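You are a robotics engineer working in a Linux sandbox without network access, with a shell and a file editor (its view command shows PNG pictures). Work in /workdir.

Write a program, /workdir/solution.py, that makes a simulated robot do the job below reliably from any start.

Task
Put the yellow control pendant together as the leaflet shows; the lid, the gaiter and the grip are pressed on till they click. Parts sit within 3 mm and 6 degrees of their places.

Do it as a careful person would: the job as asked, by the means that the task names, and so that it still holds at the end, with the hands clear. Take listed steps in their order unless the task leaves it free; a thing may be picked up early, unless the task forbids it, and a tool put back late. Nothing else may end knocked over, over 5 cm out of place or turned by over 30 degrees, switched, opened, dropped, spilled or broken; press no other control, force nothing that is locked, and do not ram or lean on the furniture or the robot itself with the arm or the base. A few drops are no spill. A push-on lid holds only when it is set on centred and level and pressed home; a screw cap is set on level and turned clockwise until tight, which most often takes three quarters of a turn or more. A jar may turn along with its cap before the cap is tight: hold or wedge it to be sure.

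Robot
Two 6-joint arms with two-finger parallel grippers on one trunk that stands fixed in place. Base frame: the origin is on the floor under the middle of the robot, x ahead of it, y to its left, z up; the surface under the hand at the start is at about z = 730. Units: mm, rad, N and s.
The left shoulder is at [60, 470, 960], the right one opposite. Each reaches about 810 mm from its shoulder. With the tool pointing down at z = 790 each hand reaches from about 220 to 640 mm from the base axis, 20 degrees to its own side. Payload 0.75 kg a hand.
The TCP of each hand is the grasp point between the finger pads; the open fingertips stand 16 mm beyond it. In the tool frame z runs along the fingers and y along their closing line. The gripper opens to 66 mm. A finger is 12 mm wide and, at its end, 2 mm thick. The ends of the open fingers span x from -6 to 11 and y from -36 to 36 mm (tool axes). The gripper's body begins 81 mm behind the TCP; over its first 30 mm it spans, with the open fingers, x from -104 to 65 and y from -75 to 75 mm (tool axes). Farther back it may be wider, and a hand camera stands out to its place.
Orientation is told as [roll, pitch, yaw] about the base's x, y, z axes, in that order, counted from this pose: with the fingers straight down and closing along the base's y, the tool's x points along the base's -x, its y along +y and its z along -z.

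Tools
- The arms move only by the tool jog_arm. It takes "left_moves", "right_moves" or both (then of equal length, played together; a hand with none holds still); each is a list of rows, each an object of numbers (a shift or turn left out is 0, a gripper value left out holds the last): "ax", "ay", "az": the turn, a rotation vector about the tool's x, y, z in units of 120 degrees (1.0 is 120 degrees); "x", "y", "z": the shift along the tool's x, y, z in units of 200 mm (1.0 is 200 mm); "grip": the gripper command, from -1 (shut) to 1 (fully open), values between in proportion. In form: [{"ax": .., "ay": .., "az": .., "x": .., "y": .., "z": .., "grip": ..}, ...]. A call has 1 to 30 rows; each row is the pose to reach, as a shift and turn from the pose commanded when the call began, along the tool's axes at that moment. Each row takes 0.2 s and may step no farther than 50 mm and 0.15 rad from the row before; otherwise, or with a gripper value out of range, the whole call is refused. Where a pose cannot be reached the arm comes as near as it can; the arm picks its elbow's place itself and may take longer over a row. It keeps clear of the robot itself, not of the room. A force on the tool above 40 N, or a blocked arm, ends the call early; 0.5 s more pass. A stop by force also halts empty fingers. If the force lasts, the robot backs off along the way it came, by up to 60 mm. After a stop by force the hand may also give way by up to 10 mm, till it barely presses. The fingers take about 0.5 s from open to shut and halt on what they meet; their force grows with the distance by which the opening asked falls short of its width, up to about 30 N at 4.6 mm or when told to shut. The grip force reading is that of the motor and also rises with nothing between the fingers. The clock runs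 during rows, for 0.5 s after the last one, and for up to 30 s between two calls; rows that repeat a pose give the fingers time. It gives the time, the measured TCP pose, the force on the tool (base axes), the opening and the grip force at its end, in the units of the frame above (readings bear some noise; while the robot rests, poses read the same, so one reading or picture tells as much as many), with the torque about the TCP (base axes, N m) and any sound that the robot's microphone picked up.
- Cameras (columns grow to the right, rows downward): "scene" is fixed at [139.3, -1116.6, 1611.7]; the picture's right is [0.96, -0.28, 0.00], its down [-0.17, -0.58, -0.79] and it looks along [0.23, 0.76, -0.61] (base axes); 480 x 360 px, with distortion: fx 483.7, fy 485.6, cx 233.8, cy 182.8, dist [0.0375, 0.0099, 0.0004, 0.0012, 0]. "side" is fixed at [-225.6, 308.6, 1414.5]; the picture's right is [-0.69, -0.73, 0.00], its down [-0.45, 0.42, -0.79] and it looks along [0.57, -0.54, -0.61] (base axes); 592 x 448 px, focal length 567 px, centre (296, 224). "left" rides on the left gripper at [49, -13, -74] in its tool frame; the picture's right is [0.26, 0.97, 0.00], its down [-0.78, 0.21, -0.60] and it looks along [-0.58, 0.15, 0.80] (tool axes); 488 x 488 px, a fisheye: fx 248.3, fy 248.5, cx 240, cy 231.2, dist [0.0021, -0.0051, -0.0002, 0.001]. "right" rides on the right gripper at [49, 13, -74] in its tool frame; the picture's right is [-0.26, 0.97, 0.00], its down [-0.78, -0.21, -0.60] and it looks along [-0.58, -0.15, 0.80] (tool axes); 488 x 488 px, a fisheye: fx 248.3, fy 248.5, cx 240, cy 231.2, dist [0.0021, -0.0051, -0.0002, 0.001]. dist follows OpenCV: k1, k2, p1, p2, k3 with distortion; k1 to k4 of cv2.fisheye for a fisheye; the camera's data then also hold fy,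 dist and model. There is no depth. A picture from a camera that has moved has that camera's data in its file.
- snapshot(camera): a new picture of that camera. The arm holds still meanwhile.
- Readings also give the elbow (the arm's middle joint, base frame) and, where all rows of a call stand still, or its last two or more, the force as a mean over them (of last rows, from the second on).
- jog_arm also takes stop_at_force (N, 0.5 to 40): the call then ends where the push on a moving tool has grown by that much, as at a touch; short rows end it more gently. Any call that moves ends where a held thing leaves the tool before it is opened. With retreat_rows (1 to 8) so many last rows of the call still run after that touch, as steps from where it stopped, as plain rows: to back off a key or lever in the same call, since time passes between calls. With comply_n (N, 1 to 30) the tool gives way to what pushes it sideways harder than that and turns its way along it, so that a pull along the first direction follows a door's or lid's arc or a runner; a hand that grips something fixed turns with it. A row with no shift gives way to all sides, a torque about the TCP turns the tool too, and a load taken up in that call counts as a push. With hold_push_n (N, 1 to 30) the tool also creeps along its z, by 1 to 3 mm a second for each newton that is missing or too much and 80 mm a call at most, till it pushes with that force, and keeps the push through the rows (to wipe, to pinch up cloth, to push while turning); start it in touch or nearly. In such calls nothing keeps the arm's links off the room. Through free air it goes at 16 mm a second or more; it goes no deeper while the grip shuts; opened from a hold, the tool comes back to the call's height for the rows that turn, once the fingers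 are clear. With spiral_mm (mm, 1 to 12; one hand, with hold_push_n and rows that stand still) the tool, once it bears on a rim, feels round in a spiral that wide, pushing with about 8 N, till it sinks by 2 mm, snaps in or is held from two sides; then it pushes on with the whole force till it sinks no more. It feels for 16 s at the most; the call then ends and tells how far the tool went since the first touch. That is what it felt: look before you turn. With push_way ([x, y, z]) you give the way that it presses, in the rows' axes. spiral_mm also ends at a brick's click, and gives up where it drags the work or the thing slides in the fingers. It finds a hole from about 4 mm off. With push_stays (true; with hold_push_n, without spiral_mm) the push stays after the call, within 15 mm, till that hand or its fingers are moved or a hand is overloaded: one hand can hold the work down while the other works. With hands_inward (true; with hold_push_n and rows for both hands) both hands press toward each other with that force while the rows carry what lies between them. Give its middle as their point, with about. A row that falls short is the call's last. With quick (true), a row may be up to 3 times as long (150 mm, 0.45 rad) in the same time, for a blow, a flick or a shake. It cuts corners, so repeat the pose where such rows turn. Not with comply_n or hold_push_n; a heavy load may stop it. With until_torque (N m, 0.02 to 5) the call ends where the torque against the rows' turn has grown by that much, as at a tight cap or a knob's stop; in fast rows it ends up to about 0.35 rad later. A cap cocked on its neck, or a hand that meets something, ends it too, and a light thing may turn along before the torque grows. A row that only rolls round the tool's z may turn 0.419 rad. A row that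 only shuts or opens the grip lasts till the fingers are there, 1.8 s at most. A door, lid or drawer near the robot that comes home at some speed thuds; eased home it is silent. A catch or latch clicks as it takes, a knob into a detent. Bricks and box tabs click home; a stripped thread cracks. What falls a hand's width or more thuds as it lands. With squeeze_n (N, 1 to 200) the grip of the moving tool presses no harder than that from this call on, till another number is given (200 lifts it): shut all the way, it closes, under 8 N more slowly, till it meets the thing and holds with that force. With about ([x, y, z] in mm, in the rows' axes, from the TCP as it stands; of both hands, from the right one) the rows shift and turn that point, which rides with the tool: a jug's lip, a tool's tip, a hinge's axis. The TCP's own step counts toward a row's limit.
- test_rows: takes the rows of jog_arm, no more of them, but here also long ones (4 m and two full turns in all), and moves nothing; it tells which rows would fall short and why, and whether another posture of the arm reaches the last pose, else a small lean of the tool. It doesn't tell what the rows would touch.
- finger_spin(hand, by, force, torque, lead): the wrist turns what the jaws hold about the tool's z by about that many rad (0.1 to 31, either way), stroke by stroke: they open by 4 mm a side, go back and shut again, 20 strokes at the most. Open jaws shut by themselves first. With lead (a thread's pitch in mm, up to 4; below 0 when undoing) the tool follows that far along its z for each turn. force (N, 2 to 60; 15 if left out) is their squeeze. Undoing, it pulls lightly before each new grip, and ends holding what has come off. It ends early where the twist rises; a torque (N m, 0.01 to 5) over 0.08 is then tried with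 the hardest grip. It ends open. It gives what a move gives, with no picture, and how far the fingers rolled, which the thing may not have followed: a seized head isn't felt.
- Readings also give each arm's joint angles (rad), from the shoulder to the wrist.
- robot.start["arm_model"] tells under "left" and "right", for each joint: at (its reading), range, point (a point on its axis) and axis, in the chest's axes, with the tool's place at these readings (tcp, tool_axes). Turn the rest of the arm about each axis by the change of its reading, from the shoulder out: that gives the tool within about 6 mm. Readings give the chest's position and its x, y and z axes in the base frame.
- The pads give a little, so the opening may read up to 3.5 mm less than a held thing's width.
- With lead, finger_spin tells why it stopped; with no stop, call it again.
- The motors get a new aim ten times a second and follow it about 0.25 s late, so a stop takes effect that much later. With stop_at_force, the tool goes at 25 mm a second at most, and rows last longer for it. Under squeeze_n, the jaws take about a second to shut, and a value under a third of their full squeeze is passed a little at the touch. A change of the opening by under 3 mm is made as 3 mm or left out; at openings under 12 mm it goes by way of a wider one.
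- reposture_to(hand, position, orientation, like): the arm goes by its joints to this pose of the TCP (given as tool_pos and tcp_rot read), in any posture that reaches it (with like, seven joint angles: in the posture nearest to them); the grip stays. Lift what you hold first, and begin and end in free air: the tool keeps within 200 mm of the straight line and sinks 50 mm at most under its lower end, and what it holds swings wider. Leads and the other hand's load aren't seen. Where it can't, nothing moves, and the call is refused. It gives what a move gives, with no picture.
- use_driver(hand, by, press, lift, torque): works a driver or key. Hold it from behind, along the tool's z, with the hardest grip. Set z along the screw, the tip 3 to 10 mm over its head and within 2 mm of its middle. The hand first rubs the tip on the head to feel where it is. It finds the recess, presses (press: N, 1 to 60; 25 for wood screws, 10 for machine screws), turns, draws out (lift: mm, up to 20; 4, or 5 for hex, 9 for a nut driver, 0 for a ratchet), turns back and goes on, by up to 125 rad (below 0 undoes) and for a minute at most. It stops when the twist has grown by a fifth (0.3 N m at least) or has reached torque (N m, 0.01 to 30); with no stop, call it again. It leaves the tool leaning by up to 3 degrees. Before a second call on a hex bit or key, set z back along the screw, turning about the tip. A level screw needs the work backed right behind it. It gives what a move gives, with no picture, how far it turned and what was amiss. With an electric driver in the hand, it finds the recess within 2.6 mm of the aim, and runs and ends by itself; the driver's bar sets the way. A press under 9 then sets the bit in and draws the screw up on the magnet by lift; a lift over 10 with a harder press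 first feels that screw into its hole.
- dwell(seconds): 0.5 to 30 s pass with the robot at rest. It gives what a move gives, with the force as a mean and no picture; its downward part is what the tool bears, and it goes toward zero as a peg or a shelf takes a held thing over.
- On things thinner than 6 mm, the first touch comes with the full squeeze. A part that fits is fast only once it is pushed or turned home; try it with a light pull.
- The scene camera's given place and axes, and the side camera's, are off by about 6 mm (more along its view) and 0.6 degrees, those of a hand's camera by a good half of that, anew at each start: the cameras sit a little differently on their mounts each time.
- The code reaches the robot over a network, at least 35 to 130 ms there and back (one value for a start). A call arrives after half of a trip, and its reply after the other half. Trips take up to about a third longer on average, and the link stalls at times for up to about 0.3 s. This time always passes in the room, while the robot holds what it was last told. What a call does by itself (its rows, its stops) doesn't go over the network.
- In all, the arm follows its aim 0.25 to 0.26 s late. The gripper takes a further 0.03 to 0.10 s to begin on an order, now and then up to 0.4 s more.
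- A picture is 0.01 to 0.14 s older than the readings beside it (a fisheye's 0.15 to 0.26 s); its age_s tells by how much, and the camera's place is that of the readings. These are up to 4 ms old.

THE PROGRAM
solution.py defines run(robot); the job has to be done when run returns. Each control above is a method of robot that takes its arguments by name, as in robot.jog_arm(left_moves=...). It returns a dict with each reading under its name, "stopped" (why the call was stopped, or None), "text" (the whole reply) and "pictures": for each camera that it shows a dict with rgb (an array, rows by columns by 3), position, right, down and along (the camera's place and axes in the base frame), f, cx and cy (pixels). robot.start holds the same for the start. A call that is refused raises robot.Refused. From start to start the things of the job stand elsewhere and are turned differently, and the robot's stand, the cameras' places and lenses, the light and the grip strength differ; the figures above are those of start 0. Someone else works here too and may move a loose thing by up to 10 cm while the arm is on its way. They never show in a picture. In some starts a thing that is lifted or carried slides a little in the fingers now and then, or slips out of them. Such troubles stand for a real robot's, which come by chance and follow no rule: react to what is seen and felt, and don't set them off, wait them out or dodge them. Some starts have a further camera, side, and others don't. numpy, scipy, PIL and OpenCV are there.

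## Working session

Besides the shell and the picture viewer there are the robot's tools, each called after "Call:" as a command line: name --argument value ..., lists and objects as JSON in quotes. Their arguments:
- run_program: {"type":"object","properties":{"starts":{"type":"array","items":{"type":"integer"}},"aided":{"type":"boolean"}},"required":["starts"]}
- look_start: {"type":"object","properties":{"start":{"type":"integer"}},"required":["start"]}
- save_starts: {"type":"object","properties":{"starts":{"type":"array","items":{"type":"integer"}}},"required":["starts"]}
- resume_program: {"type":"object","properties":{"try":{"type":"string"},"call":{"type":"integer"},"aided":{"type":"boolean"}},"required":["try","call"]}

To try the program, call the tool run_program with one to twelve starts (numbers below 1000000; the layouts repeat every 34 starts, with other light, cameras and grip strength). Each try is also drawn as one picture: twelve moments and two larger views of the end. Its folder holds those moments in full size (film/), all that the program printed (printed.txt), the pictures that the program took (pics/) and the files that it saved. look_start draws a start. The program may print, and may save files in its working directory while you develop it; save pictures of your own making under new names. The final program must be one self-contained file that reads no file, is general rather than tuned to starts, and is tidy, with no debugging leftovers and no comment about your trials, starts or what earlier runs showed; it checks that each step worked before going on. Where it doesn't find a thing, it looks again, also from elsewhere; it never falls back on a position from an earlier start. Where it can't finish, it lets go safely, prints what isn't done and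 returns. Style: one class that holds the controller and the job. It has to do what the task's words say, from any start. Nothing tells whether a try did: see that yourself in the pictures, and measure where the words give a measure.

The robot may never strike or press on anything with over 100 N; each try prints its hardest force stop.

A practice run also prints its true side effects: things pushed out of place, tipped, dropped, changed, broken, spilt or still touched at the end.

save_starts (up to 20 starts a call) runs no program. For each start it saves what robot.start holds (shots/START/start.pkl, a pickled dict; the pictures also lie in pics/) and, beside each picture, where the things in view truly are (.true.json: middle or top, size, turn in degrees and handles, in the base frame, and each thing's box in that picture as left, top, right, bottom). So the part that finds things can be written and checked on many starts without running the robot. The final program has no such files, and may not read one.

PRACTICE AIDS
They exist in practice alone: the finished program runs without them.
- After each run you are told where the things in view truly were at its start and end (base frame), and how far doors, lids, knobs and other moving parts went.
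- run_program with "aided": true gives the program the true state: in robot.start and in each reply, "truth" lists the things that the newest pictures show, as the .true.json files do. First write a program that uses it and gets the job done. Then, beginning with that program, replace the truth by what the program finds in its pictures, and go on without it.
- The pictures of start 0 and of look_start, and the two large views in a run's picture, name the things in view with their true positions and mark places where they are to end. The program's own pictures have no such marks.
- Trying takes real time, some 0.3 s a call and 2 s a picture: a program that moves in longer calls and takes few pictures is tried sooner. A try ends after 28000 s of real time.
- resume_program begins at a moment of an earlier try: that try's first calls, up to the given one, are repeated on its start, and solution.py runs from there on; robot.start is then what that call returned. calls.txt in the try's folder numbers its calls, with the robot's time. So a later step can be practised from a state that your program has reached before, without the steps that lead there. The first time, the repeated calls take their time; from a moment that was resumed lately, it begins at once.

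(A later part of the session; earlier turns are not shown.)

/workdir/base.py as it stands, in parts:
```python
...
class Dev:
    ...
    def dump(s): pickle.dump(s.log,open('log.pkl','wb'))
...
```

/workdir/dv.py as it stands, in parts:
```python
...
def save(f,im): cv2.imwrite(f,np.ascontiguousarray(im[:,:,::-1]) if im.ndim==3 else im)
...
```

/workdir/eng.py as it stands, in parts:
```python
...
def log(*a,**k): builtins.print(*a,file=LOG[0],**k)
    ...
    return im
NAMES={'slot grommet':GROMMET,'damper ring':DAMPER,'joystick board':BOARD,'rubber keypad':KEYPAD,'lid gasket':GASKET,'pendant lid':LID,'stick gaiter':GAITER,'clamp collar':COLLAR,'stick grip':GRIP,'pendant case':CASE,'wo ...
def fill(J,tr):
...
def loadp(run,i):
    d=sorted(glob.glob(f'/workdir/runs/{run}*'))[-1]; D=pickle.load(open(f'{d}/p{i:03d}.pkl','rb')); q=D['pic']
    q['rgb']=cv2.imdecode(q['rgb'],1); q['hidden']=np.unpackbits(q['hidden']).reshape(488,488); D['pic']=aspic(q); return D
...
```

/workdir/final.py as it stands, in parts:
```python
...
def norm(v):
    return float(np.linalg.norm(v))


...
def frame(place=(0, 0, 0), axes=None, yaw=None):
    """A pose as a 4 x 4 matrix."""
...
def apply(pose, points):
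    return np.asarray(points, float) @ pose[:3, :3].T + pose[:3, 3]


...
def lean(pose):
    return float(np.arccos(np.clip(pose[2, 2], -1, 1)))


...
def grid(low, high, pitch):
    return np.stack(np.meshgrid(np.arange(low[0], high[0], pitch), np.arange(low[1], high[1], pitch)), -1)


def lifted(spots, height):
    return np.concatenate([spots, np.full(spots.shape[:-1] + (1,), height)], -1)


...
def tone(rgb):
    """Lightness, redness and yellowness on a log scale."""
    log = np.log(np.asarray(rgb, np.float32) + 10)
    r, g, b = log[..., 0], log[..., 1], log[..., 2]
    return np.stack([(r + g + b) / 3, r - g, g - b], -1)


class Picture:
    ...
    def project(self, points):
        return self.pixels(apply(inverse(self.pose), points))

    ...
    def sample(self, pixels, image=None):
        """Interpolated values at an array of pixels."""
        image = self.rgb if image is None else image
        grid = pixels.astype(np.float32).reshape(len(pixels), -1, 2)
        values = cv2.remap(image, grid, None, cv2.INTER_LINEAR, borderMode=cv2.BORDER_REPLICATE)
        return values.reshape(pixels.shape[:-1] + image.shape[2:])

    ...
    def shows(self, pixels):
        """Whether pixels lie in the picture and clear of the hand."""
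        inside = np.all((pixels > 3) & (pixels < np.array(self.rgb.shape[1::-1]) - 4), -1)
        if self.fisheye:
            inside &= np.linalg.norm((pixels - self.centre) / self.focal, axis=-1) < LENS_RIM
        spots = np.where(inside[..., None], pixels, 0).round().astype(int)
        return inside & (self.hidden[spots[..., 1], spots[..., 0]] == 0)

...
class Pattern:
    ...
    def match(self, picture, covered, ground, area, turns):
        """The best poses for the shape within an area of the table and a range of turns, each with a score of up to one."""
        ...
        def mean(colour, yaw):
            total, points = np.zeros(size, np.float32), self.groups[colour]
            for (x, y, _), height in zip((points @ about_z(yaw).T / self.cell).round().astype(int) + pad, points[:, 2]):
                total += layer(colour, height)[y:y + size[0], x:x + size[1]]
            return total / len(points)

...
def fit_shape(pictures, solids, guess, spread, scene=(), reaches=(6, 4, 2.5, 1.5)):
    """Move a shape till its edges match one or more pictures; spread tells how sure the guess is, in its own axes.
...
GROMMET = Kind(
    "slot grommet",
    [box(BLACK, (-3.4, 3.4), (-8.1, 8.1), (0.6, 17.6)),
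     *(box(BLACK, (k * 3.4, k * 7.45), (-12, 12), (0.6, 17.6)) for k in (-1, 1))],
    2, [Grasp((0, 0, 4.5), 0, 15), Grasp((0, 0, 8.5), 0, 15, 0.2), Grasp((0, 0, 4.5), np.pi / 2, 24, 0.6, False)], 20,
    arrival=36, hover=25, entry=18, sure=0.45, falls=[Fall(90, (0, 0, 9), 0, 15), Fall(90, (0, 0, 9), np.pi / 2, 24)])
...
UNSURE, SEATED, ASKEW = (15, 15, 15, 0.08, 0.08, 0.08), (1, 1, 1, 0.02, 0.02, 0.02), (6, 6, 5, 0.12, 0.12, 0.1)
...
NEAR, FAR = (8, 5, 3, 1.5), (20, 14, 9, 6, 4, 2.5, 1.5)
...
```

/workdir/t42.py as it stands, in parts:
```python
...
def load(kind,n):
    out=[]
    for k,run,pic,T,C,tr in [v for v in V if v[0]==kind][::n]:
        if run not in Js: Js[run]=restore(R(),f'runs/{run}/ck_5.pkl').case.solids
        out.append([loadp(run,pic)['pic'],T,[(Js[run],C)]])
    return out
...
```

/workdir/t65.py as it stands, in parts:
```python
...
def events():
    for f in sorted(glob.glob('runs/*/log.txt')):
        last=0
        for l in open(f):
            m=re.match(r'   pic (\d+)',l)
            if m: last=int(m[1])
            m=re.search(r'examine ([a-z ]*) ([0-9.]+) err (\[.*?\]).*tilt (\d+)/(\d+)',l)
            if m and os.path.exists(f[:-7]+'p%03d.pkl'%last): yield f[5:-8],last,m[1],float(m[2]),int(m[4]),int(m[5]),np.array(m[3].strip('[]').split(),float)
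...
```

View /workdir/v/a.png

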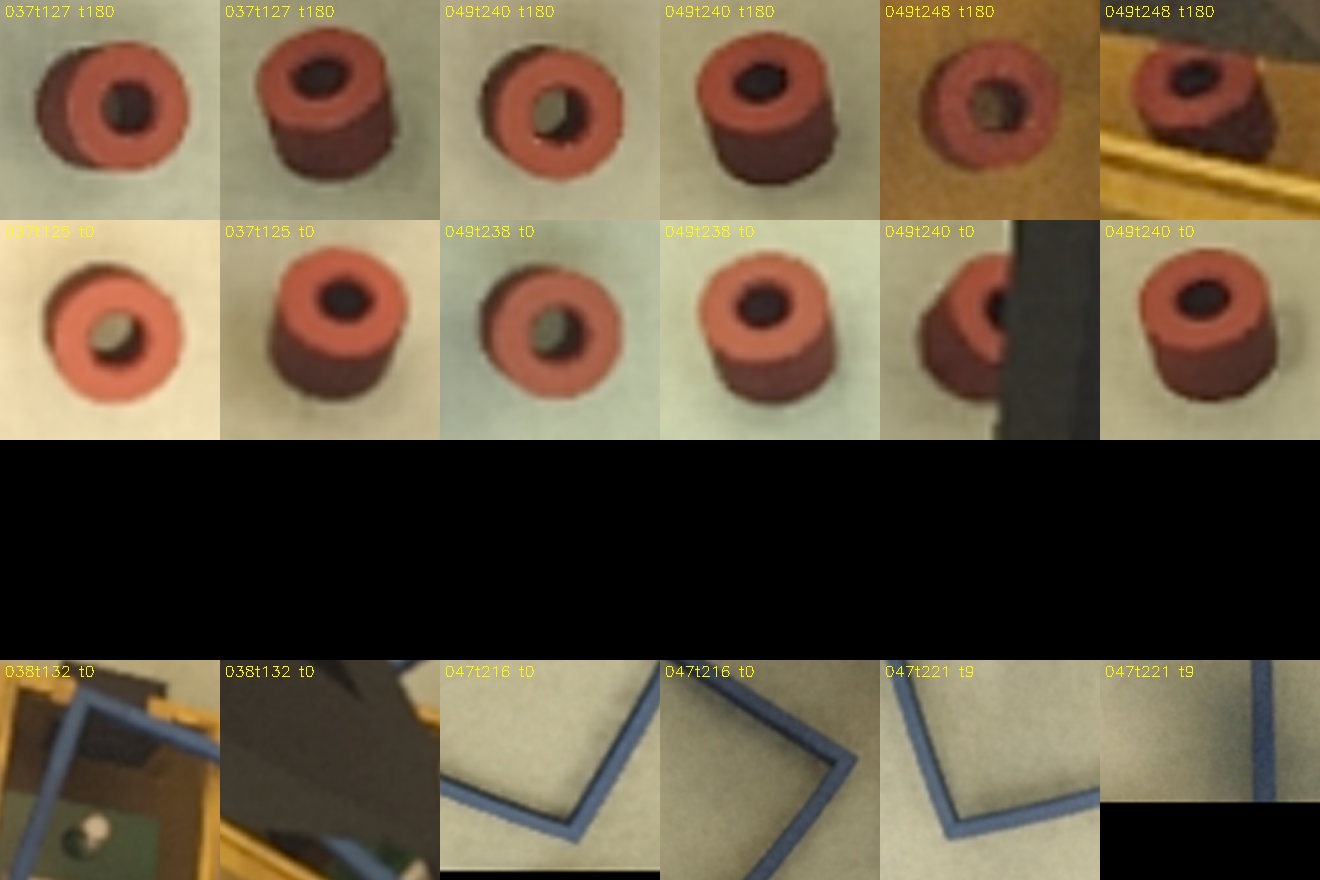

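```bash
cd /workdir; cat > t66.py <<'E'
from eng import *
from t65 import events
print=builtins.print
out=[]
for run,i,k,a,est,true,err in events():
    if k!='slot grommet' or est>15 or 15<true<165 or norm(err)>14: continue
    Ds=[loadp(run,j) for j in (i-2,i-1,i)]; D=Ds[-1]; p=D['pic']
    t=min([t for t in D['truth'] if t['name']==k],key=lambda t:abs(t['tilt']-true)*10+norm(np.array(t['centre'])-apply(p.pose,[0,0,150])))
    T=frame(np.array(t['centre'])+err-[0,0,9],yaw=np.radians(t['yaw']))
    pics=[d['pic'] for d in Ds]
    T,ag,_=fit_shape(pics,GROMMET.solids,T,(3,3,2,.02,.02,.1),reaches=NEAR)
    out.append((run,i,true,T,ag))
pickle.dump(out,open('grom.pkl','wb')); print(len(out))
ims=[]
for run,i,true,T,ag in sorted(out,key=lambda o:-o[2])[:20]:
    row=[]
    for j in (i-2,i-1,i):
        p=loadp(run,j)['pic']; Tj=fit_shape(p,GROMMET.solids,T,SEATED,reaches=NEAR[2:])[0]
        P=lifted(grid((-10,-14),(10,14),.2),17.6); im=p.sample(p.project(apply(Tj,P)))
        row.append(np.clip(im/np.median(im[40:100,20:80])*110,0,255).astype(np.uint8))
    r=np.hstack(row); cv2.putText(r,'%s t%d %.2f'%(run[:3]+run[-3:],true,ag),(4,12),0,.4,(255,0,0),1); ims.append(r)
dv.save('v/a.png',np.vstack([np.hstack(ims[k:k+4]) for k in range(0,20,4)]))
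E
python t66.py
```

```text
42
```

View /workdir/v/a.png

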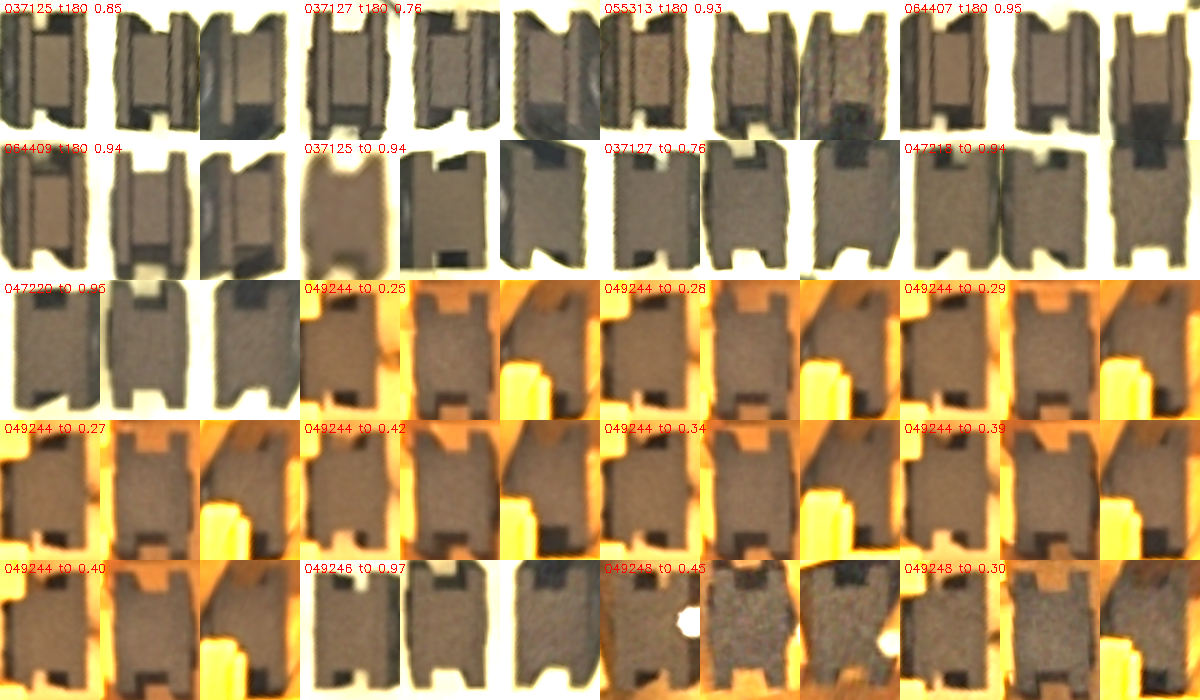

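```bash
cd /workdir; cat > t67.py <<'E'
from eng import *
print=builtins.print
def seams(picture,pose):
    pixels=picture.project(apply(pose,lifted(grid((-6.5,-6),(6.6,6),0.25),17.6)))
    if not picture.shows(pixels).all(): return np.nan
    profile=tone(picture.sample(pixels))[...,0].mean(0)
    dips=np.minimum(profile[:-12],profile[12:])-profile[6:-6]
    return dips[:12].max(),dips[-12:].max()
out=pickle.load(open('grom.pkl','rb'))
for run,i,true,T,ag in sorted(out,key=lambda o:-o[2]):
    r=[]
    for j in (i-2,i-1,i):
        p=loadp(run,j)['pic']; Tj=fit_shape(p,GROMMET.solids,T,SEATED,reaches=NEAR[2:])[0]
        r.append((np.round(seams(p,T),2).tolist(),np.round(seams(p,Tj),2).tolist()))
    if true>90 or ag>.6 or max(np.max(x) for x in r)>.03: print(run,true,'%.2f'%ag,r)
# ordinary close-ups of upright grommets
v=[]
for f in sorted(glob.glob('runs/0[56]*/log.txt')):
    last=0
    for l in open(f):
        m=re.match(r'   pic (\d+)',l)
        if m: last=int(m[1])
        if 'locate slot grommet' in l:
            D=loadp(f[5:-8],last); p=D['pic']
            c=[T for n,T in D['things'] if n=='slot grommet' and T is not None]
            T=min(c,key=lambda T:norm(T[:3,3]-D['tool'][:3,3])); 
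            if lean(T)>.3: continue
            t=min([t for t in D['truth'] if t['name']=='slot grommet'],key=lambda t:norm(T[:3,3]-t['centre']))
            T=fit_shape(p,GROMMET.solids,T,(4,4,3,.004,.004,.1),reaches=NEAR)[0]
            v.append((t['tilt'],np.max(seams(p,T)),f[5:17]))
print(len(v),sorted([(round(float(x[1]),3),x[2]) for x in v if x[0]<20 and x[1]==x[1]])[-6:],[(round(float(x[1]),3),x[2]) for x in v if x[0]>20], sum(x[1]!=x[1] for x in v))
E
python t67.py
```

```text
037_start125 180 0.85 [([0.4099999964237213, 0.38999998569488525], [0.4099999964237213, 0.38999998569488525]), ([0.3499999940395355, 0.3799999952316284], [0.3499999940395355, 0.38999998569488525]), ([0.23999999463558197, 0.15000000596046448], [0.23999999463558197, 0.15000000596046448])]
037_start127 180 0.76 [([0.3700000047683716, 0.3700000047683716], [0.3799999952316284, 0.3799999952316284]), ([0.23000000417232513, 0.23000000417232513], [0.23999999463558197, 0.23000000417232513]), ([0.15000000596046448, 0.20000000298023224], [0.1599999964237213, 0.20000000298023224])]
055_start313 180 0.93 [([0.4099999964237213, 0.3400000035762787], [0.4000000059604645, 0.3400000035762787]), ([0.25999999046325684, 0.30000001192092896], [0.27000001072883606, 0.28999999165534973]), ([0.2199999988079071, 0.15000000596046448], [0.23000000417232513, 0.15000000596046448])]
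064_start407 180 0.95 [([0.36000001430511475, 0.3199999928474426], [0.36000001430511475, 0.33000001311302185]), ([0.2199999988079071, 0.25], [0.2199999988079071, 0.25]), ([0.27000001072883606, 0.23000000417232513], [0.27000001072883606, 0.23000000417232513])]
064_start409 180 0.94 [([0.28999999165534973, 0.28999999165534973], [0.28999999165534973, 0.28999999165534973]), ([0.23999999463558197, 0.2199999988079071], [0.23999999463558197, 0.2199999988079071]), ([0.1899999976158142, 0.1599999964237213], [0.1899999976158142, 0.1599999964237213])]
037_start125 0 0.94 [([0.009999999776482582, 0.05000000074505806], [0.009999999776482582, 0.03999999910593033]), ([0.0, 0.009999999776482582], [0.0, -0.0]), ([-0.0, 0.009999999776482582], [-0.0, 0.029999999329447746])]
037_start127 0 0.76 [([0.07999999821186066, 0.009999999776482582], [-0.009999999776482582, 0.009999999776482582]), ([0.0, 0.009999999776482582], [0.0, 0.009999999776482582]), ([-0.0, -0.0], [-0.0, -0.0])]
047_start218 0 0.94 [([-0.009999999776482582, -0.009999999776482582], [0.019999999552965164, -0.009999999776482582]), ([-0.0, -0.009999999776482582], [-0.0, -0.009999999776482582]), ([-0.009999999776482582, 0.019999999552965164], [-0.009999999776482582, -0.0])]
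047_start220 0 0.95 [([0.07000000029802322, -0.0], [0.019999999552965164, -0.0]), ([-0.0, 0.019999999552965164], [-0.0, 0.019999999552965164]), ([0.009999999776482582, -0.0], [0.05999999865889549, 0.0])]
049_start244 0 0.25 [([0.0, 0.05000000074505806], [0.0, 0.05000000074505806]), ([0.0, -0.009999999776482582], [0.0, -0.009999999776482582]), ([-0.0, -0.009999999776482582], [-0.0, -0.019999999552965164])]
049_start244 0 0.27 [([0.0, 0.03999999910593033], [0.0, -0.0]), ([-0.009999999776482582, -0.019999999552965164], [-0.009999999776482582, -0.019999999552965164]), ([0.009999999776482582, 0.009999999776482582], [0.0, 0.0])]
049_start246 0 0.97 [([0.05000000074505806, 0.009999999776482582], [0.0, 0.009999999776482582]), ([-0.0, 0.0], [-0.0, 0.019999999552965164]), ([0.0, -0.009999999776482582], [0.009999999776482582, -0.009999999776482582])]
049_start248 0 0.45 [([0.009999999776482582, 0.05000000074505806], [0.009999999776482582, 0.05000000074505806]), ([0.029999999329447746, 0.03999999910593033], [0.029999999329447746, 0.03999999910593033]), ([0.009999999776482582, 0.029999999329447746], [0.009999999776482582, 0.029999999329447746])]
049_start248 0 0.30 [([0.009999999776482582, -0.019999999552965164], [0.009999999776482582, -0.019999999552965164]), ([-0.009999999776482582, 0.03999999910593033], [-0.009999999776482582, 0.03999999910593033]), ([-0.009999999776482582, 0.0], [-0.019999999552965164, 0.0])]
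049_start249 0 0.21 [([-0.009999999776482582, 0.009999999776482582], [-0.009999999776482582, 0.009999999776482582]), ([-0.0, -0.019999999552965164], [-0.0, -0.019999999552965164]), ([0.019999999552965164, 0.019999999552965164], [0.019999999552965164, 0.03999999910593033])]
053_start288 0 0.77 [([0.029999999329447746, -0.009999999776482582], [0.029999999329447746, -0.009999999776482582]), ([0.029999999329447746, -0.009999999776482582], [-0.0, 0.029999999329447746]), ([0.05999999865889549, 0.0], [0.05999999865889549, 0.0])]
055_start311 0 0.84 [([0.019999999552965164, -0.009999999776482582], [0.019999999552965164, -0.009999999776482582]), ([0.009999999776482582, 0.0], [0.0, 0.009999999776482582]), ([0.05000000074505806, 0.009999999776482582], [-0.019999999552965164, 0.019999999552965164])]
055_start313 0 0.83 [([0.07999999821186066, 0.0], [-0.0, -0.009999999776482582]), ([-0.009999999776482582, -0.009999999776482582], [0.019999999552965164, -0.009999999776482582]), ([0.019999999552965164, 0.009999999776482582], [0.05000000074505806, 0.009999999776482582])]
055_start313 0 0.84 [([-0.019999999552965164, 0.009999999776482582], [-0.009999999776482582, 0.009999999776482582]), ([-0.0, 0.07999999821186066], [-0.0, -0.0]), ([0.0, 0.009999999776482582], [-0.0, 0.009999999776482582])]
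055_start314 0 0.88 [([0.009999999776482582, 0.009999999776482582], [0.0, 0.009999999776482582]), ([-0.009999999776482582, 0.009999999776482582], [-0.0, 0.009999999776482582]), ([0.009999999776482582, 0.019999999552965164], [0.009999999776482582, 0.009999999776482582])]
055_start315 0 0.93 [([0.009999999776482582, -0.009999999776482582], [0.009999999776482582, -0.009999999776482582]), ([-0.009999999776482582, 0.009999999776482582], [-0.009999999776482582, 0.009999999776482582]), ([-0.009999999776482582, 0.0], [-0.009999999776482582, 0.009999999776482582])]
055_start316 0 0.95 [([0.009999999776482582, 0.0], [0.009999999776482582, 0.0]), ([0.0, 0.0], [0.009999999776482582, 0.0]), ([0.009999999776482582, -0.009999999776482582], [0.009999999776482582, -0.009999999776482582])]
055_start359 0 0.97 [([-0.0, -0.0], [-0.0, -0.009999999776482582]), ([0.019999999552965164, 0.0], [-0.019999999552965164, 0.0]), (nan, nan)]
059_start380 0 0.88 [([0.009999999776482582, 0.009999999776482582], [0.009999999776482582, -0.009999999776482582]), (nan, nan), ([0.0, -0.009999999776482582], [0.0, -0.009999999776482582])]
059_start380 0 0.80 [([-0.0, 0.0], [-0.0, 0.0]), ([0.009999999776482582, 0.0], [0.009999999776482582, 0.009999999776482582]), (nan, nan)]
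064_start409 0 0.89 [([-0.0, 0.0], [-0.0, -0.0]), ([0.0, 0.009999999776482582], [0.0, 0.009999999776482582]), ([0.019999999552965164, -0.009999999776482582], [0.019999999552965164, -0.009999999776482582])]
064_start413 0 0.84 [([0.009999999776482582, -0.0], [0.009999999776482582, 0.0]), ([0.009999999776482582, 0.009999999776482582], [0.019999999552965164, 0.009999999776482582]), ([0.009999999776482582, 0.009999999776482582], [0.019999999552965164, 0.009999999776482582])]
188 [(0.028, '062_start388'), (0.03, '062_start387'), (0.035, '056_start330'), (0.035, '062_start404'), (0.036, '055_start313'), (0.045, '051_start252')] [(0.205, '055_start313'), (0.215, '064_start407'), (0.197, '064_start409')] 0
```

```bash
cd /workdir && ls && wc -l src/*
```

```text
__pycache__
base.py
big.py
build.py
cal_006_start9.pkl
case_fit.pkl
cmpload.py
det0.pkl
det1.pkl
dev_solution.py
droptest.py
droptest2.py
dv.py
e1.py
e2.py
ed.py
eng.py
final.py
fit_case.py
fit_finger.py
fitparts.py
fv.py
grom.pkl
hv.py
kp_views.pkl
kv.py
lg.sh
loadstat.py
mos.py
mount9.pkl
o0.txt
o1.txt
old_linkage.py
pics
poptest.py
poptest2.py
probe_lid.py
pv.py
rs.sh
runs
shots
slides.py
slips.py
solution.py
src
src_b038
src_b039
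src_b042
src_b047
src_b050
src_b054
src_b056
src_b057
src_b060
src_b064
src_ctx3
src_ctx4
src_ctx5
src_ctx6
src_ctx8
src_ctx9
start0
survey_poses.pkl
sv.py
sv2.py
t1.py
t10.py
t11.py
t12.py
t13.py
t14.py
t15.py
t16.py
t17.py
t18.py
t19.py
t2.py
t20.py
t21.py
t22.py
t23.py
t24.py
t25.py
t26.py
t27.py
t28.py
t29.py
t3.py
t30.py
t31.py
t32.py
t33.py
t34.py
t35.py
t36.py
t37.py
t38.py
t39.py
t4.py
t40.py
t41.py
t42.py
t43.py
t44.py
t45.py
t46.py
t47.py
t48.py
t49.py
t5.py
t50.py
t51.py
t52.py
t53.py
t54.py
t55.py
t56.py
t57.py
t58.py
t59.py
t5b.py
t6.py
t60.py
t61.py
t62.py
t63.py
t64.py
t65.py
t66.py
t67.py
t7.py
t8.py
t9.py
tab.py
tab.txt
truth_all.pkl
v
zoff.pkl
   312 src/a_geom.py
    31 src/b_pal.py
   266 src/c_vision.py
   111 src/d_arm.py
   323 src/e_shapes.py
   531 src/f_ctl.py
   145 src/g_plan.py
   410 src/h_job.py
  2129 total
```

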